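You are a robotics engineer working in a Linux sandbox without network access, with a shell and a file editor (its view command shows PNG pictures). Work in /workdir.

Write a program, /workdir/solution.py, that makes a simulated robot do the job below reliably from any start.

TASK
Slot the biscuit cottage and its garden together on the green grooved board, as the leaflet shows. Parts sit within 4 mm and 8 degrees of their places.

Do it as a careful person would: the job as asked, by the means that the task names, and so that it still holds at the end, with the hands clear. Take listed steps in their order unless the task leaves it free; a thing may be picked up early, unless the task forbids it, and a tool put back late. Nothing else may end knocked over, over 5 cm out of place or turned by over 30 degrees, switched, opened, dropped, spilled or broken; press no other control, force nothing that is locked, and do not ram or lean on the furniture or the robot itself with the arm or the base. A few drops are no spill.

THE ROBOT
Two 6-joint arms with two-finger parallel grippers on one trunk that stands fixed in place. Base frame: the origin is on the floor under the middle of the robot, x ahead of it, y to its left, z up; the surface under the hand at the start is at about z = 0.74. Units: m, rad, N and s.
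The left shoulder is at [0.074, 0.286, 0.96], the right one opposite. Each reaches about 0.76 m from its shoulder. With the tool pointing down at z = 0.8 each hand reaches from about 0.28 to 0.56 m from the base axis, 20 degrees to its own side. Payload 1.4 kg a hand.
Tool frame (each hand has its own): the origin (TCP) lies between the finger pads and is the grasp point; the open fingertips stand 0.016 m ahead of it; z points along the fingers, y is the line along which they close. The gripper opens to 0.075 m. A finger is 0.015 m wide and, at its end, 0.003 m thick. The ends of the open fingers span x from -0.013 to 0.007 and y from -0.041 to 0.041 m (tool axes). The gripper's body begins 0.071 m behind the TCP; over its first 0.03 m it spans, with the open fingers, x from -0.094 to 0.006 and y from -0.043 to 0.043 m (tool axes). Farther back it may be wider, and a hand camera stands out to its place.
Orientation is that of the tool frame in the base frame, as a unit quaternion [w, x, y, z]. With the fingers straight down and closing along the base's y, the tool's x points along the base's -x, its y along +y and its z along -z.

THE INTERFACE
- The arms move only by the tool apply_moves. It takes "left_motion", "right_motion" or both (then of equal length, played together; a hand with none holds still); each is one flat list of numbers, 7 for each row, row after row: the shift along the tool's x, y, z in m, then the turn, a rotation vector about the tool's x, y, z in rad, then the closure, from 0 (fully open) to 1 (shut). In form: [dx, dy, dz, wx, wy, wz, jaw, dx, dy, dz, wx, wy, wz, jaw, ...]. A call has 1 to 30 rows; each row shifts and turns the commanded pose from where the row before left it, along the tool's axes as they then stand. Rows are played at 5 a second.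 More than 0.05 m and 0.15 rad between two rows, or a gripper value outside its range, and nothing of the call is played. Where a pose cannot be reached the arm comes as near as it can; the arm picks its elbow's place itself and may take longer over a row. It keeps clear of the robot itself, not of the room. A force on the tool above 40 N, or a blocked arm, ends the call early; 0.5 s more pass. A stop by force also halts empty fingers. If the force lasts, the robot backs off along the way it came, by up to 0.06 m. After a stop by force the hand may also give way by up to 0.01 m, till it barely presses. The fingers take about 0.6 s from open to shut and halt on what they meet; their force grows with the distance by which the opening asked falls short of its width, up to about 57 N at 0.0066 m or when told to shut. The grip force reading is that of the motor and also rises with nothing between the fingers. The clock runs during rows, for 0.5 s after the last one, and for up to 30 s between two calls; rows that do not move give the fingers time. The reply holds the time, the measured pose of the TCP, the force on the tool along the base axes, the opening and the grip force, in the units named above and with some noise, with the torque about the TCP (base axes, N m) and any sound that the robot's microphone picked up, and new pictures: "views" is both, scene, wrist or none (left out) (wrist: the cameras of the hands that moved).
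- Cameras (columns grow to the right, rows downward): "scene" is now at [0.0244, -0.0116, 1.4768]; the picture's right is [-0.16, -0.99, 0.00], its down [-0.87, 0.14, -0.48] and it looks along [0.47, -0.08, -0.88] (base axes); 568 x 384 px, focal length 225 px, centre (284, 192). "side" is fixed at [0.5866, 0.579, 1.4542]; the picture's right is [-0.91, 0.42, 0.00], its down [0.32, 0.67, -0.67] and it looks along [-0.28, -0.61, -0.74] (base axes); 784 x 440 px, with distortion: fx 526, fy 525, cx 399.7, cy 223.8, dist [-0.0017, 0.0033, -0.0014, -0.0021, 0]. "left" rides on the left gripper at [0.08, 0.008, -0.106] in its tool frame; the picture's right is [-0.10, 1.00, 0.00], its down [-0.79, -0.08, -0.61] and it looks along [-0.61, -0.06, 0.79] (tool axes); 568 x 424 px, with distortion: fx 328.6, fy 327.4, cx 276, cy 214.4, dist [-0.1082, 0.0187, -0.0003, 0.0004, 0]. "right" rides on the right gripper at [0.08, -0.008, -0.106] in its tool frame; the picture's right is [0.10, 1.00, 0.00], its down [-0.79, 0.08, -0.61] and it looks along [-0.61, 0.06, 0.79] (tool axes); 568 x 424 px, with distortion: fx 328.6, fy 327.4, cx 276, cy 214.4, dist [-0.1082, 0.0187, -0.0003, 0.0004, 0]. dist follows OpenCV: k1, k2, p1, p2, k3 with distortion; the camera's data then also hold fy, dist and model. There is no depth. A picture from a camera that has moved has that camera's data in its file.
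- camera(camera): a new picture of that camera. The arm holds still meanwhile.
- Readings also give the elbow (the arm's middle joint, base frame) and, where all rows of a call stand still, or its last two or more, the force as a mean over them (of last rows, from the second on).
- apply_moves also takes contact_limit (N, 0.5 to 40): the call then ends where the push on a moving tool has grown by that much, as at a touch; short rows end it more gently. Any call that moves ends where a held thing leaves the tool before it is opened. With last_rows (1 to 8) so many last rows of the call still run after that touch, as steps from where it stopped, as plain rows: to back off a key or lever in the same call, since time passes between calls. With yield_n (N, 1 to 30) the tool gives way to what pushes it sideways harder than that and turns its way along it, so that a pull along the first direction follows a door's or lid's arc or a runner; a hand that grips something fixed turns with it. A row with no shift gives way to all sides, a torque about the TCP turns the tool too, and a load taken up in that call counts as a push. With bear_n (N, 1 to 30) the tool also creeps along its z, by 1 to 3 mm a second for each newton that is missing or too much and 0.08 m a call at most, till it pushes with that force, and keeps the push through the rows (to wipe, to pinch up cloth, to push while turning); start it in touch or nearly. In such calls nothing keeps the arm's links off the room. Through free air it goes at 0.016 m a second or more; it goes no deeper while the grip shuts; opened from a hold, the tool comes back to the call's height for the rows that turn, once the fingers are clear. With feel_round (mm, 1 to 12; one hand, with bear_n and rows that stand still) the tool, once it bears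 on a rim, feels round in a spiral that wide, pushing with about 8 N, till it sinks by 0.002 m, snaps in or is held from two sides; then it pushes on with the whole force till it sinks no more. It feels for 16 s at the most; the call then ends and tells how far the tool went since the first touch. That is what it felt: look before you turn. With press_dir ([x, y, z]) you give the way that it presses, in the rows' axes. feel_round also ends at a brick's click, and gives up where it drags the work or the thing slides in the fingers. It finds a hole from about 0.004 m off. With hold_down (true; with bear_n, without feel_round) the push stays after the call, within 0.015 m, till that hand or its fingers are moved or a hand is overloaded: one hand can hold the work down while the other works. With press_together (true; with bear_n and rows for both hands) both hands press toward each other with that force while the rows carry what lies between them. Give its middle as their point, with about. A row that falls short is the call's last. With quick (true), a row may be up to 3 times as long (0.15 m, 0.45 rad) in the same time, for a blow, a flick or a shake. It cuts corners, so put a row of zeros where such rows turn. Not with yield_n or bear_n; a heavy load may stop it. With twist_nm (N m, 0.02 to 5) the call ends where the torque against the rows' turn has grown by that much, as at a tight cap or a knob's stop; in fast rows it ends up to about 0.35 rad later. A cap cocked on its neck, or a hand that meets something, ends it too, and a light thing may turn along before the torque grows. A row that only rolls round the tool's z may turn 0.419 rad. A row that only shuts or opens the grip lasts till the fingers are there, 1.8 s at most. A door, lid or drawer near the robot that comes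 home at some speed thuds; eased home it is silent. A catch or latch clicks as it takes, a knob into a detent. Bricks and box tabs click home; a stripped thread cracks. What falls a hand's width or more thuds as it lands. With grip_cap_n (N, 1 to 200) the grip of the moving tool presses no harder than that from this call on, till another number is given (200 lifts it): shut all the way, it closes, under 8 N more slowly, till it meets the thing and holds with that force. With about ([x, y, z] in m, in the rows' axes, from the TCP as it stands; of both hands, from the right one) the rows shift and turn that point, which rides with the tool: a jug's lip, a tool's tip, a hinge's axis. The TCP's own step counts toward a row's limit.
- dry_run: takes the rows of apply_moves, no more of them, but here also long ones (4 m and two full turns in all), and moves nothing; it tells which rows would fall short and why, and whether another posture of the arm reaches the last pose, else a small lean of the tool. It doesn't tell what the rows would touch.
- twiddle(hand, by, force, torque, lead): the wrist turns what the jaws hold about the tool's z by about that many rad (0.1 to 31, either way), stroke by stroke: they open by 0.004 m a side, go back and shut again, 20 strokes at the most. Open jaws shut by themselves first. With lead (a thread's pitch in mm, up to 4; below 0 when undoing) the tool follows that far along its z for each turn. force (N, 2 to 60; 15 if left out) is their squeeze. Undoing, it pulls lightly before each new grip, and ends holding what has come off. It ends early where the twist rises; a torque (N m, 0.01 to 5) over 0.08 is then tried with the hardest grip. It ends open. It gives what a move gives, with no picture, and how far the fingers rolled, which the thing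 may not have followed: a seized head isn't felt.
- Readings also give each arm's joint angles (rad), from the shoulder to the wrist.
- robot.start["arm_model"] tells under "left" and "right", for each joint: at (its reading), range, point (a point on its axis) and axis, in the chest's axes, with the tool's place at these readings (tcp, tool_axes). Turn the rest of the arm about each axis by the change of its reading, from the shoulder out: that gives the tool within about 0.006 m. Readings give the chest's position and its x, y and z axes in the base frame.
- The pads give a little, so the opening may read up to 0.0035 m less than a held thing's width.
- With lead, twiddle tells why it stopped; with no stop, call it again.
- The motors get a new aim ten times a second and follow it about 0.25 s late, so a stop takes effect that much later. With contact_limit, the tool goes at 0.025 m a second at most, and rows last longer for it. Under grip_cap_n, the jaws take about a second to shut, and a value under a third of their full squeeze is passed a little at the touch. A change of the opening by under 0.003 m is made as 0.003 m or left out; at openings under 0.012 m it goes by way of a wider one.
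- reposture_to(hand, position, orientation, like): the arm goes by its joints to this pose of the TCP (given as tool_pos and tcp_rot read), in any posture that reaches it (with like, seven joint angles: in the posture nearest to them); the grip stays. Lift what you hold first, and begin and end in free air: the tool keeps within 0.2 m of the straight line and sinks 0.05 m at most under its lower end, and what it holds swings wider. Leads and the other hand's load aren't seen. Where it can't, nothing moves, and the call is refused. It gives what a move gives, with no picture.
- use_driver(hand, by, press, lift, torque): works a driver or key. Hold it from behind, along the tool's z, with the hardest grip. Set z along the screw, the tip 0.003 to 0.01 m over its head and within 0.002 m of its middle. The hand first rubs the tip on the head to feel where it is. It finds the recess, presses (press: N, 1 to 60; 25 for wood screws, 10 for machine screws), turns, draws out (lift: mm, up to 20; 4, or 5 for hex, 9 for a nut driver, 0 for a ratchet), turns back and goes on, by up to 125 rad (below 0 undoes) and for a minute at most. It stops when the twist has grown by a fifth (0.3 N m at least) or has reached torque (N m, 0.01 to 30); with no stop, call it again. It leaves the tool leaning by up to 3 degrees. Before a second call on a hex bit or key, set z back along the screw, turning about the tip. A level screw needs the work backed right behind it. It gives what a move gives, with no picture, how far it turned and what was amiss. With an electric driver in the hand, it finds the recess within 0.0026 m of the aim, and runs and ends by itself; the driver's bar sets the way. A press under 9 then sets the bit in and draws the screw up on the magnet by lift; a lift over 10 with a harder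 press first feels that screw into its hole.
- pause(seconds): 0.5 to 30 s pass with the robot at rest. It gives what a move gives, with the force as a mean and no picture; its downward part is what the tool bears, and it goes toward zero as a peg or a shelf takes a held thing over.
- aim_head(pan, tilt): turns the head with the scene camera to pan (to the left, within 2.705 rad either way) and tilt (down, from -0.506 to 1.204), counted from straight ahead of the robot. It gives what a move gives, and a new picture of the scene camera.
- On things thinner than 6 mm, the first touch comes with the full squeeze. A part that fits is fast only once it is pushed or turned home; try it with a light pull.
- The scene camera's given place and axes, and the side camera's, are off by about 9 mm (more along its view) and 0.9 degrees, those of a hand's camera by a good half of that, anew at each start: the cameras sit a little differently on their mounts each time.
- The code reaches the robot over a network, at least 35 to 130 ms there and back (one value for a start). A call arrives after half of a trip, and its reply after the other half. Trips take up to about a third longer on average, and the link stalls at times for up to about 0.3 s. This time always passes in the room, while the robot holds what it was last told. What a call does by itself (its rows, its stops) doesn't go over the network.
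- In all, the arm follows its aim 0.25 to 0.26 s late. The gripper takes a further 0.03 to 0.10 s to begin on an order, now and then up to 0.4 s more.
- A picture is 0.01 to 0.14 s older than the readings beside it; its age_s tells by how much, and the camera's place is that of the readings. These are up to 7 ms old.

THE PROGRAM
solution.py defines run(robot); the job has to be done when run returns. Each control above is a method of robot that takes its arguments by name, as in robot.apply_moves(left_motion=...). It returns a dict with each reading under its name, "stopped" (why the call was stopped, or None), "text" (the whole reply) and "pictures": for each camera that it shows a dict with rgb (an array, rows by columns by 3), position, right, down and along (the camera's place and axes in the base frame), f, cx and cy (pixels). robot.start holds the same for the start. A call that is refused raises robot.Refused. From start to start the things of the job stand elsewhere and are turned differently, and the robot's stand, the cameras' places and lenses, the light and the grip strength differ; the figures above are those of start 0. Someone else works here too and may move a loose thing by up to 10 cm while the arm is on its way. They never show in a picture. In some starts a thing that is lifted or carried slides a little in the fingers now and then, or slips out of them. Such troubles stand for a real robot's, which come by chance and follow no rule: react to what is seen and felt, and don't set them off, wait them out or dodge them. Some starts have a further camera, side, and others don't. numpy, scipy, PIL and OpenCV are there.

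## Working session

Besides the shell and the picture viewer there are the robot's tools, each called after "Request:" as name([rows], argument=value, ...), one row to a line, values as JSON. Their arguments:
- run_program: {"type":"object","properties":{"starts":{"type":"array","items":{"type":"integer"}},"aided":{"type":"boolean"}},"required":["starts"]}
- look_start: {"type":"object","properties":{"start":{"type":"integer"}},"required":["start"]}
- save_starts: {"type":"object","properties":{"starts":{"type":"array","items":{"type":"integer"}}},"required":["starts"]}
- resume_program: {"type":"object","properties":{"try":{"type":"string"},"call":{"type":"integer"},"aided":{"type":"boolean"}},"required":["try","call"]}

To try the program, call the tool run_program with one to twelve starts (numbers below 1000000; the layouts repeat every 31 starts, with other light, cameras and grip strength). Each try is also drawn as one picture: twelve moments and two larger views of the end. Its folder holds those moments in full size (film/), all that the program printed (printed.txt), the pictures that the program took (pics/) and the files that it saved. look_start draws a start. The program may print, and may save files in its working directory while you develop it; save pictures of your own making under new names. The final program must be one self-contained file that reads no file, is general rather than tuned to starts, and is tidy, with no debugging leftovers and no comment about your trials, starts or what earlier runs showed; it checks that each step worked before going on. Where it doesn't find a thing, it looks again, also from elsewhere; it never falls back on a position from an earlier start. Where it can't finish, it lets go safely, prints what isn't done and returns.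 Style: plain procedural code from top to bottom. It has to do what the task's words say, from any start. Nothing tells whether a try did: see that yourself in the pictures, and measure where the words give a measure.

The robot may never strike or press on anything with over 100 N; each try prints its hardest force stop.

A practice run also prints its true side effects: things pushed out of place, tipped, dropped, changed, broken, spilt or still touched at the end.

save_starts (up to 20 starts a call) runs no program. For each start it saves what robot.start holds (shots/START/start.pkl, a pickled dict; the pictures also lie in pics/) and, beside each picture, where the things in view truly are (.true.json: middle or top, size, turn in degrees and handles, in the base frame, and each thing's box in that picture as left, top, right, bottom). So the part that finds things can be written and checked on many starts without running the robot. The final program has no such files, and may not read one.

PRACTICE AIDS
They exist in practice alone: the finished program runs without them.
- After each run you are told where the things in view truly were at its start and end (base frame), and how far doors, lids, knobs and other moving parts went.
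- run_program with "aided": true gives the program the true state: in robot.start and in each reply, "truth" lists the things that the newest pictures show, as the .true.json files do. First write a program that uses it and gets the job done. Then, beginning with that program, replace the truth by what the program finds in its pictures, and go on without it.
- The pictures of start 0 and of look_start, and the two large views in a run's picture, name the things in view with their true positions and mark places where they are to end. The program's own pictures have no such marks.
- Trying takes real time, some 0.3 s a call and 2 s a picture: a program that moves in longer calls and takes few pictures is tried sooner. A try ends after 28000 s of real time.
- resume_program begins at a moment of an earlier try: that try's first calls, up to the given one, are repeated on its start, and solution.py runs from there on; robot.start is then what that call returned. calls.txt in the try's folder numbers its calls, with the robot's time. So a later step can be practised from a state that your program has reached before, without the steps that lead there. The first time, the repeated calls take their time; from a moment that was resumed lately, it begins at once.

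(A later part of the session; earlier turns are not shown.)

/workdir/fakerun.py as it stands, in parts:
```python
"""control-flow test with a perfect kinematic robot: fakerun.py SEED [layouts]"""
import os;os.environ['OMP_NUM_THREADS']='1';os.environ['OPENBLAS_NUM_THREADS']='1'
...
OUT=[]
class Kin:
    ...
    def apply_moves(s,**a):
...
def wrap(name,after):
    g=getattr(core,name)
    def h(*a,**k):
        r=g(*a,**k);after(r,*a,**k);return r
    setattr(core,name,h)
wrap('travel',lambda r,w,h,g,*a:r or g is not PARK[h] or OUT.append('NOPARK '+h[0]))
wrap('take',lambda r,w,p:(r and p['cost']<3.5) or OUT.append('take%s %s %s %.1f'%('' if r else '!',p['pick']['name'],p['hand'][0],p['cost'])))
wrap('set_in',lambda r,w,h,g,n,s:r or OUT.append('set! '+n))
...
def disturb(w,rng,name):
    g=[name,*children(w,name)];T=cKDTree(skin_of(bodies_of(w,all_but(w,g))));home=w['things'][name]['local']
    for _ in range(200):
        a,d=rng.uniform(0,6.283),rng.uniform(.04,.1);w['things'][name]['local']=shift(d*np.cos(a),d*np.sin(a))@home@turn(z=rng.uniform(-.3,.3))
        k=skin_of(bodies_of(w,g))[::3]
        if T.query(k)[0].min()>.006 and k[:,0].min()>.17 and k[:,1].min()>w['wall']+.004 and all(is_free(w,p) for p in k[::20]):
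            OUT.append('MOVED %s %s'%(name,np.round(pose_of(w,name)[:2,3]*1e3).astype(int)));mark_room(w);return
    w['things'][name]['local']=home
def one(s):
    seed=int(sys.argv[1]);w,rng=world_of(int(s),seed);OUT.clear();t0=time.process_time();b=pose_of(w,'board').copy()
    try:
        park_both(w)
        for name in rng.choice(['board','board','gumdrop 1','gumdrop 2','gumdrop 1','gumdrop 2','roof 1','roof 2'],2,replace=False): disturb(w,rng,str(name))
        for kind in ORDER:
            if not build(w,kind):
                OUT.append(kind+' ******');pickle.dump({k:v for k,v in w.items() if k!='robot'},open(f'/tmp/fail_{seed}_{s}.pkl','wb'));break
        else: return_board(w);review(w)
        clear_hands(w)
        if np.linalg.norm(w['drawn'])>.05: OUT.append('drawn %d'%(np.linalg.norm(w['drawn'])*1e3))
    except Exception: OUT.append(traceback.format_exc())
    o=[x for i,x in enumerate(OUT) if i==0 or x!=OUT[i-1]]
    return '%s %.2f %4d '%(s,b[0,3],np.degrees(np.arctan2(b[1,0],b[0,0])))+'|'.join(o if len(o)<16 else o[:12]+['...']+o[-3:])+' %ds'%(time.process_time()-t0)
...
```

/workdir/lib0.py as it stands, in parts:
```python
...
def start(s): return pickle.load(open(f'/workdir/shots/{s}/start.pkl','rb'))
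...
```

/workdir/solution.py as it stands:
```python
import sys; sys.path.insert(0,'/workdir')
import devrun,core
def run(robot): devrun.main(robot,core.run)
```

```bash
cd /workdir; for r in 040_start87 042_start87 043_start87 044_start87 045_start87 046_start87 047_start87 048_start52; do echo "=== $r"; tail -n +2 runs/$r/solution.py | cut -c1-260; cut -c1-900 runs/$r/printed.txt; done
```

```text
=== 040_start87
def run(robot):
    t=[robot.start['t']]
    def go(h,ops,**k):
        r=robot.apply_moves(**{h+'_motion':[x for o in ops for x in (0,0,0,0,0,0,1-o/75)]},**k)
        d=r['t']-t[0];t[0]=r['t']
        return '%.1f/%.1f(%.1f)'%(r[h+'_grip_width']*1e3,r[h+'_gripper_force'],d)
    for a,b in ((24,7),(14,7),(11,7),(18,7),(40,7),(24,10)):
        print('free',a,b,' '.join(go('left',[a]*2) [:4]+'>'+go('left',[b]*3,grip_cap_n=200) for _ in range(8)))
    print('part 24',' '.join(go('right',[24]*2)[:4]+'>'+go('right',[7]*3,grip_cap_n=200) for _ in range(14)))
free 24 7 24.3>6.4/0.1(1.3) 24.3>7.0/0.1(1.4) 24.0>7.7/0.1(1.4) 23.7>7.4/0.0(1.3) 24.6>7.0/0.1(1.4) 24.0>8.0/0.1(1.3) 24.0>7.7/0.0(1.4) 23.7>7.4/0.0(1.4)
free 14 7 14.4>6.7/0.1(1.3) 13.8>7.7/0.0(1.4) 13.4>7.0/0.0(1.2) 14.1>6.4/0.1(1.4) 14.4>6.7/0.1(1.4) 13.8>7.7/0.0(1.4) 13.4>7.0/0.1(1.2) 14.1>6.4/0.0(1.3)
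free 11 7 11.5>7.0/0.0(1.2) 10.9>7.7/0.1(1.6) 10.9>6.4/0.0(1.1) 10.6>6.1/0.0(1.2) 10.9>7.0/0.0(1.6) 10.9>7.0/0.1(1.5) 10.9>8.0/0.1(1.2) 10.9>7.4/0.0(1.7)
free 18 7 18.2>6.7/0.2(1.5) 17.9>7.7/0.0(1.3) 17.6>7.4/0.2(1.4) 18.2>6.7/0.0(1.6) 17.9>7.7/0.1(1.4) 17.6>7.0/0.0(1.4) 18.2>6.4/0.1(1.3) 18.2>6.7/0.1(1.3)
free 40 7 39.7>7.4/0.1(1.4) 40.3>6.7/0.0(1.8) 39.7>7.4/0.0(1.3) 40.3>6.7/0.1(1.4) 39.7>7.4/0.0(1.3) 40.3>6.7/0.0(1.4) 39.7>7.0/0.0(1.4) 40.3>6.4/0.1(1.4)
free 24 10 24.3>10.2/0.1(1.4) 24.3>10.2/0.0(1.4) 24.3>10.2/0.1(1.3) 24.3>10.2/0.0(1.4) 24.3>10.2/0.0(1.4) 24.3>10.2/0.1(1.3) 24.3>10.2/0.0(1.4) 24.3>10.2/0.1(1.4)
part 24 24.0>7.4/0.6(1.5) 24.3>7.0/0.1(1.4) 24.0>7.7/0.1(1.3) 23.7>7.7/0.1(1.4) 23.7>7.4/0.0(1.4) 24.3>7.0/1.3(1.3) 24.0>7.7/0.1(1.3) 23.7>7.7/0.0(1.4) 23.7>7.0/0.1(6.0) 24.0>6.7/3.0(1.3) 23.7>7.7/0.1(1.4) 23.7>7.0/0.0(1.4) 24.3>6.7/1.9(1.3) 23.7>7.7/0.0(1.4)
=== 042_start87
def run(robot):
    t=[robot.start['t']];D=[]
    def go(ops,dz=0,h='left',**k):
        r=robot.apply_moves(**{h+'_motion':[x for o in ops for x in (0,0,dz,0,0,0,1-o/75)]},**k)
        d=r['t']-t[0];t[0]=r['t'];D.append((ops,dz,r[h+'_grip_width']*1e3,r[h+'_gripper_force'],d))
        return r
    s=1
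    for a in np.r_[10:30:.5,30:76:3]:
        for b in (7,):
            go([a]*2);go([b]);go([b])
            go([a]*2);s=-s;go([b],s*.001);go([b],0)
    for b in np.arange(3,13,.25):
        for _ in range(3): go([24]*2);go([b]*2)
    pickle.dump(D,open('grip.pkl','wb'))
=== 043_start87
def run(robot):
    t=[robot.start['t']];D=[];rng=np.random.default_rng(0)
    def go(ops,dz=0,h='left',**k):
        r=robot.apply_moves(**{h+'_motion':[x for o in ops for x in (0,0,dz,0,0,0,1-o/75)]},**k)
        d=r['t']-t[0];t[0]=r['t'];D.append((ops[0],dz,r[h+'_grip_width']*1e3,r[h+'_gripper_force'],d))
        return r
    s=1
    for i in range(450):
        go([rng.uniform(15,26)]*2);s=-s;go([rng.uniform(6,12)],s*.001)
    pickle.dump(D,open('grip.pkl','wb'))
=== 044_start87
from hd import *
def run(robot):
    go=mk(robot)
    for b in (9.4,8.8,8.2,7.6,7):
        print(b,' '.join(go('right',[24]*2)[:4]+'>'+go('right',[b]*3,grip_cap_n=200)[:-5] for _ in range(10)))
9.4 24.0>9.9/0.2 23.7>9.6/0.1 23.4>9.0/0.1 24.0>10.2/0.0 24.0>10.2/0.1 24.0>10.2/0.0 24.0>10.2/0.1 24.0>10.2/0.0 24.0>10.2/0.1 24.0>10.2/0.0
8.8 24.0>8.3/0.3 24.3>9.0/0.1 24.0>9.6/0.1 23.7>9.3/0.0 24.3>9.0/0.0 23.7>9.6/0.0 23.7>9.3/0.1 24.3>8.6/0.0 23.7>9.3/0.0 24.3>8.6/0.0
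8.2 23.7>9.0/0.2 24.0>8.3/0.3 24.3>9.0/0.1 23.7>8.0/2.5 24.0>8.3/0.8 24.3>8.6/0.1 23.7>9.3/0.1 24.3>8.3/1.1 24.3>9.0/0.0 23.7>8.0/2.9
7.6 24.0>7.4/0.0 24.3>7.0/1.2 24.0>8.0/0.1 24.0>8.3/0.0 24.3>8.6/0.0 23.7>7.0/0.0 24.0>8.3/0.1 24.3>8.6/0.0 23.4>7.0/0.4 24.0>8.3/0.1
7 24.3>7.0/3.0 24.0>8.0/0.1 24.0>8.0/0.1 24.0>8.0/0.0 24.0>7.7/0.0 23.7>7.7/0.0 23.7>7.4/0.1 24.3>7.0/1.8 24.0>7.0/4.3 24.0>8.0/0.1
=== 045_start87
from hd import *
def run(robot):
    go=mk(robot)
    for a,b in ((24,5.6),(15,5.6),(24,5.0)):
        print(b,' '.join(go('right',[a]*2)[:4]+'>'+go('right',[b]*3,grip_cap_n=200) for _ in range(10)))
5.6 24.0>7.7/9.3(1.3) 23.7>7.4/11.9(1.3) 23.4>7.7/12.5(1.4) 23.7>7.7/12.6(1.3) 23.7>7.7/12.5(1.4) 23.7>7.7/12.1(1.4) 23.7>7.7/12.8(1.3) 23.7>7.7/12.2(1.4) 23.7>7.7/12.7(1.4) 23.7>7.7/12.2(1.3)
5.6 14.7>7.7/12.2(1.4) 14.7>7.7/12.8(1.5) 14.7>7.7/12.5(1.4) 14.7>7.7/12.6(1.3) 14.7>7.7/12.6(1.3) 14.7>7.7/12.7(1.2) 14.7>7.7/12.7(1.4) 14.7>7.7/12.2(1.3) 14.7>7.7/12.6(1.2) 14.7>7.7/12.4(1.2)
5.0 23.7>5.8/35.3(1.3) 24.0>4.5/51.8(1.9) 24.3>5.1/1.4(1.4) 24.3>5.1/3.6(1.4) 24.0>5.1/4.9(1.4) 24.0>5.1/4.9(1.4) 24.0>5.1/4.4(1.3) 24.0>5.1/4.8(1.3) 24.0>5.1/5.2(1.4) 24.0>5.1/5.0(1.4)
=== 046_start87
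from hd import *
def run(robot):
    go=mk(robot);rng=np.random.default_rng(1);out=[]
    for i in range(45):
        go('right',[24]*2);go('right',[rng.uniform(9.3,9.7)]*2)
        out.append(go('right',[24]*2)[:4]+'>'+go('right',[5.8]*3,grip_cap_n=200)[:-5])
        if float(out[-1].split('>')[1].split('/')[0])<6.9: break
    print(' '.join(out))
23.7>7.7/10.7 24.3>5.8/33.2
=== 047_start87
from hd import *
def run(robot):
    go=mk(robot);rng=np.random.default_rng(1);out=[]
    for i in range(70):
        go('right',[24]*2);go('right',[rng.uniform(9.3,9.7)]*2)
        a=go('right',[24]*2)[:4];order=4.95+2*((float(a)-7.35)%1)
        out.append(a+'>%.1f:'%order+go('right',[order]*3,grip_cap_n=200)[:-5])
        if float(out[-1].split(':')[1].split('/')[0])<6.9: break
    print(' '.join(out))
23.7>5.7:7.7/10.7 24.3>6.9:7.7/6.5 23.7>5.7:7.7/12.5 24.3>6.9:7.7/6.9 23.4>5.0:7.7/13.1 24.0>6.2:7.7/7.6 24.6>5.5:7.7/14.0 24.0>6.2:7.7/7.9 24.6>5.5:7.7/13.5 24.0>6.2:7.7/7.8 24.6>5.5:7.4/13.7 24.0>6.2:7.7/8.2 24.3>6.9:7.7/5.5 23.7>5.7:7.7/11.1 24.3>6.9:7.7/6.9 24.6>5.5:7.7/13.5 24.0>6.2:7.7/8.0 24.3>6.9:7.7/4.8 23.7>5.7:7.7/11.7 24.3>6.9:7.7/6.9 23.4>5.0:7.7/13.3 24.3>6.9:7.7/7.3 24.6>5.5:7.7/13.2 24.0>6.2:7.7/8.0 24.6>5.5:7.4/13.6 24.0>6.2:7.7/8.0 24.3>6.9:7.7/4.8 23.7>5.7:7.7/12.0 24.3>6.9:7.7/6.8 24.6>5.5:7.7/13.1 24.0>6.2:7.7/7.7 24.3>6.9:7.7/4.7 23.7>5.7:7.7/12.2 24.3>6.9:7.7/7.5 24.6>5.5:7.7/13.7 24.0>6.2:7.7/8.0 24.6>5.5:7.4/13.4 24.0>6.2:7.7/7.8 24.3>6.9:7.7/4.7 23.7>5.7:7.7/12.2 24.3>6.9:7.7/7.2 24.6>5.5:7.7/13.4 24.0>6.2:7.7/7.9 24.3>6.9:7.7/5.0 23.7>5.7:7.7/12.3 24.3>6.9:7.7/7.4 24.6>5.5:7.7/13.5 24.0>6.2:7.7/7.5 24.3>6.9:7.7/4.4 23.7>5.7:7.7/12.6 24.3>6.9:7.7/7.2 24.6>5.5:7.
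=== 048_start52
def run(robot):
    rng=np.random.default_rng(0)
    def go(o):
        r=robot.apply_moves(**{h+'_motion':[0,0,0,0,0,0,1-x/75]*3 for h,x in zip(('left','right'),o)})
        return np.array([r[h+'_grip_width']*1e3 for h in ('left','right')])
    E=[];V=[]
    for i in range(40):
        go([24,24]);go(rng.uniform(8.5,9.7,2));a=go([24,24]);aim=4.7+2*((a-7.35)%1);b=go(aim+.45);E.append(b-aim);V.append(b)
    E=np.array(E);print('mean',E.mean(0).round(2),'min',E.min(0).round(2),'max',E.max(0).round(2),np.unique(np.round(V,1)))
mean [ 0.01 -0.07] min [-0.3 -0.3] max [0.4 0.4] [5.1 5.4 5.8 6.1 6.4 6.7 7. ]
```

```bash
cd /workdir; head -1 runs/048_start52/solution.py; cp runs/048_start52/solution.py solution.py; cat runs/048_start9[48]/printed.txt; cat v/hd.py; cat runs/041_start87/solution.py runs/041_start87/printed.txt | cut -c1-600
```

```text
import numpy as np
mean [-0.02  0.02] min [-0.3 -0.2] max [0.3 0.3] [4.6 4.8 5.1 5.3 5.5 5.7 5.9 6.2 6.4 6.6]
mean [0.06 0.05] min [-0.3 -0.1] max [0.3 0.3] [4.9 5.1 5.3 5.5 5.7 5.9 6.1 6.3 6.5 6.7 6.8]
import numpy as np
def mk(robot):
    t=[robot.start['t']]
    def go(h,ops,**k):
        r=robot.apply_moves(**{h+'_motion':[x for o in ops for x in (0,0,0,0,0,0,1-o/75)]},**k)
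        d=r['t']-t[0];t[0]=r['t']
        return '%.1f/%.1f(%.1f)'%(r[h+'_grip_width']*1e3,r[h+'_gripper_force'],d)
    return go
import sys; sys.path.insert(0,'/workdir/v')
from hd import *
def run(robot):
    go=mk(robot)
    for cap in (3,6):
        print('cap',cap,' '.join(go('right',[24]*2)[:4]+'>'+go('right',[0]*3,grip_cap_n=cap)+go('right',[0]*3) for _ in range(5)))
cap 3 24.0>6.1/5.9(2.7)6.1/6.2(1.2) 24.0>5.8/7.0(2.3)5.8/6.9(1.2) 23.7>5.4/5.4(2.6)5.4/5.5(1.2) 24.3>5.4/6.4(2.4)5.4/6.3(1.1) 24.3>5.4/6.8(2.7)5.4/6.7(1.1)
cap 6 24.3>5.4/8.2(2.4)5.4/8.2(1.2) 24.3>5.4/8.6(2.8)5.4/8.4(1.2) 24.3>5.4/8.2(2.8)5.4/8.1(1.2) 24.3>5.4/8.2(2.9)5.4/8.3(1.1) 24.3>5.4/8.1(2.8)5.4/7.8(1.2)
```

Request:
run_program(starts=[52,142])

```text
start 52: the program ran to its end; ended at 234 s after 160 calls; force stops 0; side effects: none; picture: runs/067_start52/film.png
truly, at the start (base frame, m): grooved board middle [0.379, -0.068, 0.747], turned -95.0 degrees; wall biscuit middle [0.439, 0.207, 0.778], turned -89.0 degrees; wall biscuit middle [0.397, 0.207, 0.778], turned -89.0 degrees; gable biscuit middle [0.523, 0.209, 0.807], turned -89.0 degrees; gable biscuit middle [0.481, 0.208, 0.807], turned -89.0 degrees; cleft tree biscuit middle [0.385, -0.386, 0.784], turned -93.0 degrees; pointed tree biscuit middle [0.434, -0.297, 0.793], turned -93.0 degrees; frog biscuit middle [0.389, -0.295, 0.775], turned -93.0 degrees; toadstool biscuit middle [0.34, -0.384, 0.772], turned -93.0 degrees; fence biscuit middle [0.295, -0.382, 0.767], turned -93.0 degrees; fence biscuit middle [0.299, -0.29, 0.767], turned -93.0 degrees; fence biscuit middle [0.25, -0.38, 0.767], turned -93.0 degrees; fence biscuit middle [0.254, -0.288, 0.767], turned -93.0 degrees; gate biscuit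 middle [0.344, -0.292, 0.771], turned -93.0 degrees; roof biscuit middle [0.308, 0.2, 0.744], turned -87.0 degrees; roof biscuit middle [0.213, 0.204, 0.744], turned -86.0 degrees
truly, at the end (base frame, m): grooved board middle [0.379, -0.068, 0.747], turned -95.0 degrees; wall biscuit middle [0.439, 0.207, 0.778], turned -89.0 degrees; wall biscuit middle [0.397, 0.207, 0.778], turned -89.0 degrees; gable biscuit middle [0.523, 0.209, 0.807], turned -89.0 degrees; gable biscuit middle [0.481, 0.208, 0.807], turned -89.0 degrees; cleft tree biscuit middle [0.385, -0.386, 0.784], turned -93.0 degrees; pointed tree biscuit middle [0.434, -0.297, 0.793], turned -93.0 degrees; frog biscuit middle [0.389, -0.295, 0.775], turned -93.0 degrees; toadstool biscuit middle [0.34, -0.384, 0.772], turned -93.0 degrees; fence biscuit middle [0.295, -0.382, 0.767], turned -93.0 degrees; fence biscuit middle [0.299, -0.29, 0.767], turned -93.0 degrees; fence biscuit middle [0.25, -0.38, 0.767], turned -93.0 degrees; fence biscuit middle [0.254, -0.288, 0.767], turned -93.0 degrees; gate biscuit middle [0.344, -0.292, 0.771], turned -93.0 degrees; roof biscuit middle [0.308, 0.2, 0.744], turned -87.0 degrees; roof biscuit middle [0.213, 0.204, 0.744], turned -86.0 degrees
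mean [-0.   -0.06] min [-0.4 -0.3] max [0.4 0.4] [4.8 5.1 5.4 5.8 6.1 6.4 6.7 7. ]

start 142: the program ran to its end; ended at 227 s after 160 calls; force stops 0; side effects: none; picture: runs/067_start142/film.png
truly, at the start (base frame, m): grooved board middle [0.521, 0.039, 0.747], turned 4.0 degrees; wall biscuit middle [0.589, 0.27, 0.778], turned -92.0 degrees; wall biscuit middle [0.547, 0.272, 0.778], turned -92.0 degrees; gable biscuit middle [0.673, 0.268, 0.807], turned -92.0 degrees; gable biscuit middle [0.631, 0.269, 0.807], turned -92.0 degrees; cleft tree biscuit middle [0.62, -0.353, 0.784], turned -94.0 degrees; pointed tree biscuit middle [0.672, -0.265, 0.793], turned -94.0 degrees; frog biscuit middle [0.627, -0.261, 0.775], turned -94.0 degrees; toadstool biscuit middle [0.575, -0.35, 0.772], turned -94.0 degrees; fence biscuit middle [0.53, -0.346, 0.767], turned -94.0 degrees; fence biscuit middle [0.537, -0.254, 0.767], turned -94.0 degrees; fence biscuit middle [0.485, -0.343, 0.767], turned -94.0 degrees; fence biscuit middle [0.492, -0.251, 0.767], turned -94.0 degrees; gate biscuit middle [0.582, -0.258, 0.771], turned -94.0 degrees; roof biscuit middle [0.46, 0.281, 0.744], turned -81.0 degrees; roof biscuit middle [0.371, 0.241, 0.744], turned -97.0 degrees
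truly, at the end (base frame, m): grooved board middle [0.521, 0.039, 0.747], turned 4.0 degrees; wall biscuit middle [0.589, 0.27, 0.778], turned -92.0 degrees; wall biscuit middle [0.547, 0.272, 0.778], turned -92.0 degrees; gable biscuit middle [0.673, 0.268, 0.807], turned -92.0 degrees; gable biscuit middle [0.631, 0.269, 0.807], turned -92.0 degrees; cleft tree biscuit middle [0.62, -0.353, 0.784], turned -94.0 degrees; pointed tree biscuit middle [0.672, -0.265, 0.793], turned -94.0 degrees; frog biscuit middle [0.627, -0.261, 0.775], turned -94.0 degrees; toadstool biscuit middle [0.575, -0.35, 0.772], turned -94.0 degrees; fence biscuit middle [0.53, -0.346, 0.767], turned -94.0 degrees; fence biscuit middle [0.537, -0.254, 0.767], turned -94.0 degrees; fence biscuit middle [0.485, -0.343, 0.767], turned -94.0 degrees; fence biscuit middle [0.492, -0.251, 0.767], turned -94.0 degrees; gate biscuit middle [0.582, -0.258, 0.771], turned -94.0 degrees; roof biscuit middle [0.46, 0.281, 0.744], turned -81.0 degrees; roof biscuit middle [0.371, 0.241, 0.744], turned -97.0 degrees
mean [-0.02 -0.08] min [-0.5 -0.5] max [0.3 0.3] [4.7 5.1 5.5 5.9 6.2 6.6]
```

```bash
cd /workdir; ./pl.sh 066_start149 88 96 | sed 's/lead.*F/F/'; sed -n 1,135p src/g_plan.py
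```

```text
88 r t 210.7 pos [495.4 138.9 859.4] F [-1.3 -0.9 -1.3] 23.7 0.1
89 r t 212.7 pos [494.3 139.8 831.5] F [-10.4 -8.3 0.3] 23.7 0.1
90 r t 213.8 pos [495.5 137.3 824.8] F [8.4 7.9 -1.4] 23.7 0.1
91 r t 215.4 pos [493.4 139.2 805.8] F [-1.9 -1.5 0.8] 23.7 0.1
92 r t 216.3 pos [493.8 138.5 805.2] F [-2.6 -2.0 0.2] 23.7 0.1
93 r t 217.9 pos [494.8 138.3 805.] F [0.7 0.7 0.2] 5.5 31.8
94 r t 219.4 pos [492.8 136.2 816.6] F [0.0 0.3 -1.4] 5.3 31.1
95 r t 220.6 pos [495.5 137.2 829.] F [-5.9 -5.2 -1.3] 5.3 31.0
96 r t 227.2 pos [335.8 -313.8 1161.3] F [1.7 1.2 0.9] 5.3 31.4
# ---------------------------------------------------------------- keeping clear

ARM_PADS = np.concatenate([np.full(len(solid["skin"]), solid["pad"])
                           for body in arm_bodies(np.eye(4), np.zeros(6), 0) for solid in body["solids"]])
HAND_POINTS = len(skin_of(arm_bodies(np.eye(4), np.zeros(6), 0)[:4]))
UP = np.array([0.0, 0.0, 1.0])
FAR, ROBOT_FRONT = 0.04, 0.115
ROBOT_PLATE = np.array([(-1, -0.45, 0.797), (0.168, 0.45, 0.854)])


def other(hand):
    return HANDS[1 - HANDS.index(hand)]


def mark_room(world):
    """Boxes to keep out of: the table, the robot, the wall, and what may stand left of and behind the kit."""
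    points = np.r_[world["corners"], skin_of(bodies_of(world, PLATES))]
    points = points[points[:, 2] > TABLE_Z / 2]
    world["corners"] = np.array([points.min(0), points.max(0)])
    back, left = world["corners"][1, :2] + (0.015, 0.04)
    world["room"] = np.array(
        [[(-1, -1, 0), (2, 1, TABLE_Z - 0.008)], ROBOT_PLATE,
         [(-1, -0.05, 0), (0.01, 0.05, 2)], [(-1, -2, 0), (2, world["wall"] - 2 * MM, 2)],
         [(0.15, left, 0), (2, 1, TABLE_Z + 0.02)],
         [(pose_of(world, "house rack")[0, 3] - 0.09, left + 0.025, 0), (2, 1, 0.9)]]
        + [[(back + 0.4 * height, world["leaflet"], 0), (2, 1, TABLE_Z + height + 0.06)]
           for height in np.arange(0, 0.25, 0.03)])


def is_free(world, point):
    """Whether the table at this point lies outside the boxes to keep out of."""
    point = np.r_[point[:2], TABLE_Z + 0.01]
    return not ((world["room"][:, 0] < point) & (point < world["room"][:, 1])).all(1).any()


def surroundings(world, without, arms=()):
    """What a hand has to keep clear of: the room, all things but those named, and these bodies of the other arm."""
    return {"things": cKDTree(skin_of(bodies_of(world, all_but(world, without))), balanced_tree=False),
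            "room": world["room"], "arm": cKDTree(skin_of(arms) if arms else [(9, 9, 9)])}


def box_gap(points, box):
    outside = points - np.clip(points, *box)
    return np.sqrt(np.einsum("ij,ij->i", outside, outside).min())


def gap(around, points, pads):
    """The least distance of these padded points from the surroundings, up to FAR."""
    low, high, least = points.min(0) - FAR, points.max(0) + FAR, FAR
    for tree, margin in ((around["things"], 0.0), (around["arm"], 0.02)):
        limit = least + margin + pads
        near = ((points > tree.mins - limit[:, None]) & (points < tree.maxes + limit[:, None])).all(1)
        if near.any():
            away = tree.query(points[near], eps=0.1, distance_upper_bound=limit[near].max())[0]
            least = min(least, (away - pads[near]).min() - margin)
    for box in around["room"][((around["room"][:, 0] < high) & (around["room"][:, 1] > low)).all(1)]:
        least = min(least, box_gap(points, box))
    return least


def arm_gap(world, around, hand, joints, opening, held=np.zeros((0, 3)), every=1):
    """The room round the arm and round these points that its tool holds.

    The robot keeps off its own plate by its readings, so there the arm also counts as it reads."""
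    arm = arm_bodies(shoulder_of(world, hand), joints, opening)
    skin = skin_of(arm)
    room = gap(around, np.r_[skin[::every], carry(arm[2]["pose"], held)], np.r_[ARM_PADS[::every], np.zeros(len(held))])
    if box_gap(skin[::9], ROBOT_PLATE) < 2 * FAR:
        read = skin_of(arm_bodies(SHOULDER[hand], joints - joint_bias(world, hand), opening))
        room = min(room, box_gap(read, ROBOT_PLATE) - 4 * MM)
    return min(room, skin[:HAND_POINTS, 0].min() - ROBOT_FRONT)


def strain(world, hand, tool):
    """The cost of a tool pose near the arm's limits; infinite beyond them."""
    joints = joints_for(shoulder_of(world, hand), tool) - joint_bias(world, hand)
    spare = leeway(joints)
    return 6 * max(0.0, 0.16 - spare) + 2 * max(0.0, 1.0 - joints[2]) if spare > 0.04 else np.inf


# ---------------------------------------------------------------- choosing a grip

# Where the fingers may close on two edges of a biscuit: the frame of the touch, the width (mm) and the cost.
# A wall is held between its slots, a gable between its peg and the lower side of a tab.
EDGE_GRIPS = {kind: [(shift(z=z * MM), width, cost) for z, width, cost in grips] for kind, grips in {
    "wall": [(57, 60.8, 0.5)], "cleft tree": [(58, 43, 0), (36, 58, 0.1)], "pointed tree": [(58, 43, 0), (36, 58, 0.2)],
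    "toadstool": [(25, 44, 0)], "frog": [(38, 42, 0)], "gate": [(27, 44, 0), (33, 44, 0.3)],
    "fence": [(25, 68, 0), (31, 68, 0.3)]}.items()}
EDGE_GRIPS["gable"] = [(shift(z=100 * MM) @ turn(y=side * SLOPE) @ spot(side * 18.5, 0, 10.5, 0), 62, 0) for side in (-1, 1)]
FINGER_ROOM = {"wall": 2.4}
# x and z (mm) of spots where they may pinch its faces, and the cost: held so, it can swivel in the fingers.
FACE_GRIPS = {
    "wall": [(0, 50, 1.0), (18, 50, 1.1), (47, 48, 1.6)], "gable": [(0, 86, 1.0), (22, 76, 1.2), (45, 55, 1.7)],
    "cleft tree": [(11, 58, 1.0), (19, 42, 1.2)], "pointed tree": [(17, 47, 1.2), (22, 32, 1.4)],
    "toadstool": [(0, 39, 1.0)], "frog": [(0, 42, 1.0)], "gate": [(0, 37, 1.0)], "fence": [(0, 30, 1.0), (17, 30, 1.2)],
}
# How far above its place (mm) a part first meets what takes it.
ENTRY = {"gable": 60, "pointed tree": 72, "roof": 13, "gumdrop": 10}
HOVER = 9 * MM
DETOUR = 1.5


def grip_at(tool, width, cost, spare=40, rough=False, skew=0.0):
    """A grip: the tool's pose in the part's frame, the width held and the room for a finger.

    A rough grip only serves to fetch a part; a skew one turns it by that angle as the fingers shut."""
    return {"tool": tool @ turn(x=skew), "width": width * MM, "cost": cost + 4 * abs(skew), "spare": spare * MM,
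            "rough": rough, "skew": skew}


def grips_for(kind):
    """The ways to hold a part. A gumdrop by the wall or far away can only be pinched askew, to fetch it."""
    grips = []
    for lean in np.arange(-70, 71, 7) * DEG:
        tool, cost, dip = turn(y=lean) @ DOWN, 0.8 * lean ** 2, abs(np.sin(lean))
        for touch, width, extra in EDGE_GRIPS.get(kind, []):
            grips.append(grip_at(touch @ spot(0, 0, 3 * dip * (kind == "gable"), 90) @ tool @ shift(z=-6 * MM),
                                 width, cost + extra, FINGER_ROOM.get(kind, 40)))
        for x, z, extra in FACE_GRIPS.get(kind, []):
            grips += [grip_at(spot(side * x, 0, z, 0) @ tool, 8, cost + extra) for side in (-1, 1)[not x:]]
        if kind == "roof" and abs(lean) < 50 * DEG:
            grips += [grip_at(spot(x, 0, 0.5 + z + 6.5 * dip, 0) @ tool @ shift(z=-FINGERTIP),
                              58, 2 * cost + abs(x) / 40 + z)
                      for x, z in ((-14, 0), (0, 0), (14, 0), (0, 2))]
        if kind == "gumdrop" and -57 * DEG < lean < 36 * DEG:
            grips.append(grip_at(shift(z=9.5 * MM) @ tool @ shift(z=(7 - 4 * dip) * MM - FINGERTIP), 24, cost, 6))
            for askew in np.array([-17, -9, 9, 17]) * DEG:
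                height = 18.5 * abs(np.sin(askew)) + (4 - dip) * np.cos(lean) + 6.5 * dip
                grips.append(grip_at(shift(z=height * MM) @ turn(x=askew) @ tool @ shift(z=(4 - dip) * MM - FINGERTIP),
                                     24, cost + 14 * askew ** 2, 3.5, True))
    return grips


def fallen_grips_for(kind):
    """Further ways to hold a biscuit that has fallen.
```

```bash
cd /workdir; cat > v/hd.py <<'E'
import numpy as np
def mk(robot):
    t=[robot.start['t']]
    def go(h,ops,**k):
        r=robot.apply_moves(**{h+'_motion':[x for o in ops for x in (0,0,0,0,0,0,1-o/75)]},**k)
        d=r['t']-t[0];t[0]=r['t'];go.w=r[h+'_grip_width']*1e3;go.r=r
        return '%.1f/%.1f(%.1f)%s'%(go.w,r[h+'_gripper_force'],d,'S' if r['stopped'] else '')
    go.w=robot.start['right_grip_width']*1e3
    return go
E
cat > solution.py <<'E'
import sys; sys.path.insert(0,'/workdir/v')
from hd import *
def run(robot):
    go=mk(robot)
    for i in range(10):
        o=5.15+2*((go.w-.35)%1);print('%.2f order %.2f'%(go.w,o),go('right',[o]*5,grip_cap_n=200),go('right',[o]*2),'|',go('right',[24]*2))
    print(go.r['text'])
E
```

```text
(no output)
```

Request:
resume_program(try="066_start149", call=92)

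```text
start 149: the program ran to its end; ended at 255 s after 30 calls; force stops 0; side effects: none; picture: runs/068_start149/film.png
truly, at the start (base frame, m): grooved board middle [0.437, -0.092, 0.747], turned 178.0 degrees; wall biscuit middle [0.544, 0.163, 0.778], turned -98.0 degrees; wall biscuit middle [0.503, 0.168, 0.778], turned -98.0 degrees; gable biscuit middle [0.628, 0.152, 0.807], turned -98.0 degrees; gable biscuit middle [0.586, 0.157, 0.807], turned -98.0 degrees; cleft tree biscuit middle [0.577, -0.371, 0.784], turned -86.0 degrees; pointed tree biscuit middle [0.616, -0.277, 0.793], turned -86.0 degrees; frog biscuit middle [0.571, -0.279, 0.775], turned -86.0 degrees; toadstool biscuit middle [0.532, -0.374, 0.772], turned -86.0 degrees; fence biscuit middle [0.487, -0.377, 0.767], turned -86.0 degrees; fence biscuit middle [0.481, -0.285, 0.767], turned -86.0 degrees; fence biscuit middle [0.442, -0.38, 0.767], turned -86.0 degrees; fence biscuit middle [0.436, -0.288, 0.767], turned -86.0 degrees; gate biscuit middle [0.526, -0.282, 0.771], turned -86.0 degrees; roof biscuit middle [0.407, 0.155, 0.744], turned -85.0 degrees; roof biscuit middle [0.319, 0.158, 0.744], turned -87.0 degrees
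truly, at the end (base frame, m): grooved board middle [0.437, -0.092, 0.747], turned 178.0 degrees; wall biscuit middle [0.542, 0.163, 0.778], turned -98.0 degrees; wall biscuit middle [0.5, 0.169, 0.778], turned -97.0 degrees; gable biscuit middle [0.626, 0.151, 0.807], turned -98.0 degrees; gable biscuit middle [0.584, 0.157, 0.807], turned -98.0 degrees; cleft tree biscuit middle [0.353, -0.144, 0.781], turned -2.0 degrees; pointed tree biscuit middle [0.616, -0.277, 0.793], turned -87.0 degrees; frog biscuit middle [0.571, -0.279, 0.775], turned -87.0 degrees; toadstool biscuit middle [0.532, -0.374, 0.772], turned -87.0 degrees; fence biscuit middle [0.487, -0.377, 0.767], turned -87.0 degrees; fence biscuit middle [0.481, -0.285, 0.767], turned -87.0 degrees; fence biscuit middle [0.442, -0.38, 0.767], turned -87.0 degrees; fence biscuit middle [0.436, -0.288, 0.767], turned -87.0 degrees; gate biscuit middle [0.526, -0.282, 0.771], turned -87.0 degrees; roof biscuit middle [0.407, 0.155, 0.744], turned -85.0 degrees; roof biscuit middle [0.319, 0.158, 0.744], turned -87.0 degrees
23.70 order 5.85 5.5/31.7(1.6)S 5.3/31.8(0.9) | 24.3/0.0(1.2)
24.30 order 7.05 6.8/0.1(1.7) 6.8/0.1(1.0) | 23.7/0.1(1.1)
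23.70 order 5.85 6.0/3.3(1.8) 6.0/3.2(1.0) | 24.1/0.1(1.3)
24.10 order 6.65 6.1/0.8(1.8) 6.1/0.5(0.9) | 24.1/0.1(1.2)
24.10 order 6.65 6.2/0.1(1.7) 6.2/0.1(1.1) | 24.2/0.1(1.1)
24.20 order 6.85 6.4/0.1(1.7) 6.4/0.2(1.0) | 24.4/0.2(1.2)
24.40 order 5.25 5.9/5.7(1.7) 5.9/5.8(1.0) | 23.9/0.1(1.1)
23.90 order 6.25 6.1/1.9(1.8) 6.1/1.5(0.9) | 24.1/0.2(1.2)
24.10 order 6.65 6.2/0.1(1.7) 6.2/0.1(1.0) | 24.2/0.0(1.1)
24.20 order 6.85 6.2/0.1(1.8) 6.2/0.0(0.9) | 24.3/0.1(1.2)
t: 255.0
left_tool_pos: [0.3292, 0.3288, 1.1487]
left_tcp_rot: [0.474, -0.021, 0.88, -0.003]
left_force: [1.1, 0.1, -1.2]
left_mean force: [0.06, -0.3, 0.01]
left_wrist_torque: [0.04, -0.02, -0.04]
left_grip_width: 0.075
left_gripper_force: 0.1
left_joint angles: [-0.18, -0.553, 0.0, 1.808, 0.904, 1.435, -0.061]
left_elbow: [-0.057, 0.2791, 1.1849]
right_tool_pos: [0.4944, 0.1382, 0.8053]
right_tcp_rot: [0.306, -0.647, 0.664, 0.215]
right_force: [-0.2, -1.5, 0.2]
right_mean force: [0.15, 0.01, 0.24]
right_wrist_torque: [0.03, 0.03, 0.0]
right_grip_width: 0.0243
right_gripper_force: 0.1
right_joint angles: [0.714, 1.11, 0.0, 0.956, 0.428, 1.122, -0.679]
right_elbow: [0.254, -0.132, 1.0779]
right joints allow a turn about the tool's z of: [2.793, -1.396]
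chest position: [-0.0001, -0.0001, 0.9601]
chest axes: [[1.0, 0.0, 0.0], [0.0, 1.0, 0.0], [0.0, 0.0, 1.0]]
head pan, tilt: [0.0, 1.051]
```

```bash
cd /workdir; cat > solution.py <<'E'
import sys; sys.path.insert(0,'/workdir/v')
from hd import *
def run(robot):
    go=mk(robot)
    for pre,add,rows in [(None,.85,1),(24,.85,5),(24,.85,5),(14,.45,5),(14,.45,5),(24,.45,1),(24,.45,1),(24,.45,3),(24,.45,3),(24,.45,5),(24,.45,5),(24,.45,5)]:
        if pre: go('right',[pre]*2)
        o=4.7+add+2*((go.w-.35)%1);print(add,rows,'%.2f order %.2f'%(go.w,o),go('right',[o]*rows,grip_cap_n=200),go('right',[o]*2),go.r['right_tool_pos'])
        if go.w<6.5: break
E
```

```text
(no output)
```

Request:
resume_program(try="066_start149", call=92)

```text
start 149: the program ran to its end; ended at 229 s after 11 calls; force stops 0; side effects: cot wall2 is still touched; picture: runs/069_start149/film.png
truly, at the start (base frame, m): grooved board middle [0.437, -0.092, 0.747], turned 178.0 degrees; wall biscuit middle [0.544, 0.163, 0.778], turned -98.0 degrees; wall biscuit middle [0.503, 0.168, 0.778], turned -98.0 degrees; gable biscuit middle [0.628, 0.152, 0.807], turned -98.0 degrees; gable biscuit middle [0.586, 0.157, 0.807], turned -98.0 degrees; cleft tree biscuit middle [0.577, -0.371, 0.784], turned -86.0 degrees; pointed tree biscuit middle [0.616, -0.277, 0.793], turned -86.0 degrees; frog biscuit middle [0.571, -0.279, 0.775], turned -86.0 degrees; toadstool biscuit middle [0.532, -0.374, 0.772], turned -86.0 degrees; fence biscuit middle [0.487, -0.377, 0.767], turned -86.0 degrees; fence biscuit middle [0.481, -0.285, 0.767], turned -86.0 degrees; fence biscuit middle [0.442, -0.38, 0.767], turned -86.0 degrees; fence biscuit middle [0.436, -0.288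, 0.767], turned -86.0 degrees; gate biscuit middle [0.526, -0.282, 0.771], turned -86.0 degrees; roof biscuit middle [0.407, 0.155, 0.744], turned -85.0 degrees; roof biscuit middle [0.319, 0.158, 0.744], turned -87.0 degrees
truly, at the end (base frame, m): grooved board middle [0.437, -0.092, 0.747], turned 178.0 degrees; wall biscuit middle [0.542, 0.163, 0.778], turned -98.0 degrees; wall biscuit middle [0.501, 0.169, 0.778], turned -98.0 degrees; gable biscuit middle [0.626, 0.152, 0.807], turned -98.0 degrees; gable biscuit middle [0.584, 0.157, 0.807], turned -98.0 degrees; cleft tree biscuit middle [0.353, -0.144, 0.781], turned -2.0 degrees; pointed tree biscuit middle [0.616, -0.277, 0.793], turned -87.0 degrees; frog biscuit middle [0.571, -0.279, 0.775], turned -87.0 degrees; toadstool biscuit middle [0.532, -0.374, 0.772], turned -87.0 degrees; fence biscuit middle [0.487, -0.377, 0.767], turned -87.0 degrees; fence biscuit middle [0.481, -0.285, 0.767], turned -87.0 degrees; fence biscuit middle [0.442, -0.38, 0.767], turned -87.0 degrees; fence biscuit middle [0.436, -0.288, 0.767], turned -87.0 degrees; gate biscuit middle [0.526, -0.282, 0.771], turned -87.0 degrees; roof biscuit middle [0.407, 0.155, 0.744], turned -85.0 degrees; roof biscuit middle [0.319, 0.158, 0.744], turned -87.0 degrees
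0.85 1 23.70 order 6.25 7.5/11.1(1.0) 7.5/11.7(0.9) [0.4944, 0.1382, 0.8052]
0.85 5 23.70 order 6.25 7.5/12.6(1.8) 7.5/12.2(0.9) [0.4945, 0.138, 0.8051]
0.85 5 23.70 order 6.25 5.6/30.4(1.3)S 7.2/0.1(0.9) [0.4947, 0.1381, 0.8053]
0.45 5 14.20 order 6.85 6.4/0.8(1.7) 6.4/0.5(1.0) [0.4946, 0.1382, 0.8053]
```

```bash
cd /workdir; sed -n 135,363p src/g_plan.py
```

```text
    """Further ways to hold a biscuit that has fallen.

    Flat on the table, its edges leave room only for the fingertips' corners; propped up, it can be pinched by its rim."""
    grips = [grip_at(touch @ spot(0, -2 * side, 0, 90) @ turn(y=side * lean) @ DOWN
                     @ shift(x=-6.5 * MM * side * min(4 * np.cos(lean), 1), z=-FINGERTIP),
                     width, 1 + extra, FINGER_ROOM.get(kind, 40))
             for touch, width, extra in EDGE_GRIPS.get(kind, []) for side in (-1, 1)
             for lean in np.r_[34:77:7, 90, 104, 118] * DEG]
    if kind == "roof":
        grips += [grip_at(spot(x, 0, 4, 0) @ turn(y=lean) @ DOWN @ shift(z=3.5 * MM - FINGERTIP),
                          58, 1 + abs(x) / 40, rough=True)
                  for x in (0, -14, 14, -28, 28, -42, 42, -50, 50) for lean in np.arange(-84, 85, 14) * DEG]
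    for heading in () if kind == "gumdrop" else np.arange(-90, 91, 15) * DEG:
        ray = shift(*SKINS[kind].mean(0)) @ SHAPES[kind][0]["frame"] @ turn(z=heading)
        skin = carry(inv(ray), SKINS[kind])
        rim = ray @ shift(x=skin[np.abs(skin[:, 1]) < 4 * MM, 0].max() - 12 * MM)
        grips += [grip_at(rim @ turn(z=slant) @ turn(y=-90 * DEG) @ turn(z=roll) @ shift(z=-FINGERTIP),
                          8, 2.5, spare=6.5, rough=True, skew=skew)
                  for slant, roll, skew in np.radians(list(product((-50, -20, 20, 50), (-90, 90), (-16, 0, 16))))]
    return grips


def clear_of_palm(kind, grips):
    part, palm = cKDTree(SKINS[kind]), skin_of([{"pose": np.eye(4), "solids": PALM + HAND_CAMERA}])
    return [grip for grip in grips if part.query(carry(grip["tool"], palm))[0].min() > 10 * MM]


GRIPS = {kind: clear_of_palm(kind, grips_for(kind)) for kind in ORDER}
FALLEN_GRIPS = {kind: clear_of_palm(kind, fallen_grips_for(kind)) for kind in ORDER}


def likenesses(kind):
    """The turns that leave a part looking the same."""
    count = 24 if kind == "gumdrop" else 2
    return [turn(z=2 * np.pi * i / count) for i in range(count)]


def misfit(world, name, pose):
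    """How far a part is from this pose: its middle in mm, and its turn in degrees."""
    kind, off = world["things"][name]["kind"], inv(pose) @ pose_of(world, name)
    middle = (SKINS[kind].min(0) + SKINS[kind].max(0)) / 2
    if kind == "gumdrop":
        turned = np.arccos(np.clip(off[2, 2], -1, 1))
    else:
        turned = min(np.linalg.norm(to_six(off @ likeness)[3:]) for likeness in likenesses(kind))
    return np.linalg.norm(carry(off, middle) - middle) / MM, turned / DEG


def sits_at(world, name, pose):
    away, turned = misfit(world, name, pose)
    return away < 3.5 and turned < 7


def in_place(world, name):
    return any(sits_at(world, name, pose_of(world, "board") @ place) for place in PLACES[world["things"][name]["kind"]])


def has_fallen(seat):
    """Whether a loose part lies on its side or on top of something."""
    return seat["parent"] is None and (seat["local"][2, 2] < np.cos(3 * DEG) or seat["local"][2, 3] > TABLE_Z + 3 * MM)


def opening_for(grip, spare):
    """The fingers' opening with this much to spare on either side, as far as there is room for it."""
    return min(grip["width"] + 2 * min(spare, grip["spare"]), FULL_OPENING)


def way_out(pose):
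    """The direction in which a part leaves the seat that it has in this pose."""
    return pose[:3, 2] if pose[2, 2] > 0.7 else UP


def seat_at(parent, local, entry, cost=0.0, tilt=np.eye(4), name=None):
    """A seat that a part meets entry above it; it is let go there, displaced by tilt."""
    return {"parent": parent, "local": local, "entry": entry, "cost": cost, "tilt": tilt, "name": name}


def seats_for(kind, place):
    """Where the hand needs it, a roof is hooked over its tabs too flat, or a foot set in its groove askew."""
    if kind == "roof":
        hinge = shift(y=29 * MM)
        tilts = [(8 * angle, hinge @ turn(x=-angle) @ inv(hinge)) for angle in np.array([0, 5, 9, 13, 17]) * DEG]
    else:
        angles = (0,) if kind in ENTRY else (0, -4, 4, -7, 7)
        tilts = [(abs(angle) / 4, shift(z=abs(angle) * MM / 4) @ turn(x=angle * DEG)) for angle in angles]
    return [seat_at("board", place, ENTRY.get(kind, RAIL) * MM, cost, tilt) for cost, tilt in tilts]


def stations(world, hand, grip, kind, seats):
    """Each way in which the hand reaches one of these seats with this grip, cheapest first."""
    found, tips = [], np.array(box_corners((-6 * MM, 6 * MM), (-grip["width"] / 2, grip["width"] / 2), [FINGERTIP]))
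    for seat in seats:
        pose = pose_of(world, seat["parent"]) @ seat["local"]
        for likeness in () if grip["rough"] and seat["parent"] else likenesses(kind):
            low = pose @ seat["tilt"] @ likeness @ grip["tool"]
            high = shift(*way_out(pose) * (seat["entry"] + HOVER)) @ low
            cost = strain(world, hand, low) if carry(low, tips)[:, 2].min() > TABLE_Z - MM else np.inf
            cost = max(cost, strain(world, hand, high)) if np.isfinite(cost) else cost
            if np.isfinite(cost):
                found.append(dict(seat, likeness=likeness, tools=(low, high), cost=cost + seat["cost"]))
    return sorted(found, key=lambda station: station["cost"])


def best_station(world, around, hand, found, opening, budget):
    """The cheapest of these stations once the room round the hand is counted in."""
    best = None
    for station in found:
        if station["cost"] >= budget:
            break
        room = min(arm_gap(world, around[station["name"]], hand, joints_for(shoulder_of(world, hand), tool), opening)
                   for tool in station["tools"])
        cost = station["cost"] + (max(0.0, 8 * MM - room) / (5 * MM)) ** 2
        if room > 1.5 * MM and cost < budget:
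            best, budget = dict(station, cost=cost), cost
    return best


def plan_move(world, kind, sources, targets):
    """The best hand and grip for taking a part from one of the sources to one of the targets; None if there is none."""
    options, fallen = [], any(has_fallen(seat) for seat in sources)
    around = {seat["name"]: surroundings(world, [seat["name"]]) for seat in sources}
    for hand in HANDS:
        for grip in GRIPS[kind] + FALLEN_GRIPS[kind] * fallen:
            picks = stations(world, hand, grip, kind, sources)
            if fallen and not best_station(world, around, hand, picks, opening_for(grip, 8 * MM), np.inf):
                continue
            places = picks and stations(world, hand, grip, kind, targets)
            if places:
                grip = dict(grip, cost=grip["cost"] + sum(
                    failed["hand"] == hand and np.trace(inv(failed["grip"]["tool"]) @ grip["tool"]) > 3.9
                    for failed in world["failed"]))
                options.append((grip["cost"] + picks[0]["cost"] + places[0]["cost"], hand, grip, picks, places))
    best = {"cost": np.inf}
    for least, hand, grip, picks, places in sorted(options, key=lambda option: option[0]):
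        if least >= best["cost"]:
            break
        budget = best["cost"] - grip["cost"]
        pick = best_station(world, around, hand, picks, opening_for(grip, 8 * MM), budget - places[0]["cost"])
        place = pick and best_station(world, {**around, None: around[pick["name"]]}, hand, places,
                                      opening_for(grip, 4 * MM), budget - pick["cost"])
        if place:
            best = {"cost": grip["cost"] + pick["cost"] + place["cost"], "hand": hand, "grip": grip,
                    "pick": pick, "place": place, "targets": targets}
    return best if "hand" in best else None


def resting_pose(kind):
    """How a thing lies on the table, about its middle."""
    return shift(z=4 * MM) @ UPRIGHT @ shift(z=-SKINS[kind][:, 2].mean()) if kind in HALF_OUTLINES else np.eye(4)


def groove_seats(kind):
    """The grooves in which a standing biscuit could wait for a second grip."""
    return [seat_at(parent, spot(x, y, top, heading), RAIL * MM)
            for parent, top, grooves in [("board", LAWN_TOP, BOARD_GROOVES),
                                         *((rack, RACK_TOP, RACK_GROOVES[rack]) for rack in RACK_GROOVES)]
            for owner, x, y, heading in grooves if GROOVE_LENGTH[owner] > GROOVE_LENGTH.get(kind, np.inf) - 4]


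def table_seats(world, kind, cost=0.0, headings=(0, 45, 90, 135), rest=np.eye(4)):
    return [seat_at(None, shift(world["front"] + x, y, TABLE_Z) @ turn(z=heading * DEG) @ rest, 0.0, cost)
            for x in (0.05, 0.1, 0.15, 0.22) for y in np.arange(-0.3, 0.31, 0.05)
            for heading in headings[:1 if kind == "gumdrop" else None]]


def vacant(world, kind, seats):
    """Those of these seats where the part would touch nothing else."""
    things = surroundings(world, [name for hand in HANDS for name in children(world, hand)])["things"]
    above_rails = SKINS[kind][SKINS[kind][:, 2] > (RAIL + 8) * MM]
    return [seat for seat in seats if things.query(carry(pose_of(world, seat["parent"]) @ seat["local"],
                                                         above_rails if seat["parent"] else SKINS[kind]))[0].min() > 7 * MM]


def seats_of(world, names):
    return [seat_at(world["things"][name]["parent"], world["things"][name]["local"], RAIL * MM, name=name) for name in names]


def waiting_seats(world, kind):
    """Free grooves and spots on the table where a part can stand."""
    return vacant(world, kind, groove_seats(kind) + table_seats(world, kind, 2))


def dumping_seats(world, name):
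    """Free spots on the table where a part can be put down just as it hangs in the fingers."""
    kind, skin = world["things"][name]["kind"], skin_of(bodies_of(world, [name]))
    rest = shift(*-skin[:, :2].mean(0), -skin[:, 2].min()) @ pose_of(world, name)
    return vacant(world, kind, table_seats(world, kind, 0, range(0, 360, 45), rest))


def lying_seats(world, kind):
    """Free spots where a part can lie, top toward the robot: let go there flat, or still raised about one of its sides."""
    rest, tilts = resting_pose(kind), [(0.0, np.eye(4))]
    for heading, angle in product((0, 90, 180, 270), (30, 60)):
        side = inv(rest) @ turn(z=heading * DEG)
        hinge = side @ shift(x=carry(inv(side), SKINS[kind])[:, 0].max())
        tilts.append((angle / 30, hinge @ turn(y=angle * DEG) @ inv(hinge)))
    return [dict(seat, cost=cost, tilt=tilt) for cost, tilt in tilts
            for seat in vacant(world, kind, table_seats(world, kind, 0, (-135, -90, -45), rest))]


def plan_righting(world, kind, sources):
    """A move that stands a fallen part up anywhere or else first lays it down where that can be done."""
    upright, flat = waiting_seats(world, kind), lying_seats(world, kind)
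    plan = plan_move(world, kind, sources, upright)
    for _ in range(0 if plan else 8):
        plan = plan_move(world, kind, sources, flat)
        if plan is None:
            break
        laid = plan["place"]["local"]
        if plan_move(world, kind, [seat_at(None, laid, 0.0)], upright):
            return dict(plan, targets=[seat for seat in flat if (seat["local"] == laid).all()])
        flat, plan = [seat for seat in flat if np.abs(seat["local"] - laid).max() > 0.05], None
    return plan


def plan_route(world, kind, names, place):
    """The next move toward filling this place with one of these parts: straight there, or to a resting seat."""
    sources = seats_of(world, names)
    best = plan_move(world, kind, sources, seats_for(kind, place))
    if best is None or best["cost"] > 2 * DETOUR:
        rests = []
        for seat in vacant(world, kind, groove_seats(kind) or table_seats(world, kind)):
            onward = plan_move(world, kind, [seat], seats_for(kind, place))
            if onward:
                rests.append(dict(seat, cost=onward["cost"] + DETOUR))
        first = plan_move(world, kind, sources, rests)
        if first and (best is None or first["cost"] < best["cost"]):
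            best = first
    return plan_righting(world, kind, sources) if best is None and has_fallen(sources[0]) else best
```

```bash
cd /workdir; python3 - <<'E'
s=open('fakerun.py').read()
s=s.replace("""wrap('take',lambda r,w,p:(r and p['cost']<3.5) or OUT.append('take%s %s %s %.1f'%('' if r else '!',p['pick']['name'],p['hand'][0],p['cost'])))""",
"""for k in GRIPS:
    for g in GRIPS[k]: g['cost']+=float(os.environ.get('FACE',0))*(g['width']<.012)
def _took(r,w,p):
    face=p['grip']['width']<.012;k=w['things'][p['pick']['name']]['kind'];via=not any(np.allclose(p['place']['local'],q) for q in PLACES[k])
    if not r or p['cost']>2 or face or via: OUT.append('%s%s%s %s %.1f'%('FACE '*face,'via '*via,'' if r else '!',k,p['cost']))
wrap('take',_took)""")
s=s.replace("for name in rng.choice(['board','board','gumdrop 1','gumdrop 2','gumdrop 1','gumdrop 2','roof 1','roof 2'],2,replace=False): disturb(w,rng,str(name))","for name in rng.choice(os.environ.get('MOVE','board,board,gumdrop 1,gumdrop 2,gumdrop 1,gumdrop 2,roof 1,roof 2').split(','),int(os.environ.get('N',2)),replace=False): disturb(w,rng,str(name))")
open('fakerun.py','w').write(s)
E
FACE=3 N=1 MOVE='board,gumdrop 1' timeout 3000 python3 fakerun.py 5 > v/face3.txt 2>&1; echo done
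```

```text
Still running in the background as job /tmp/bash_jobs.1000/ffcf0fbfb30d (pid 17827).
```

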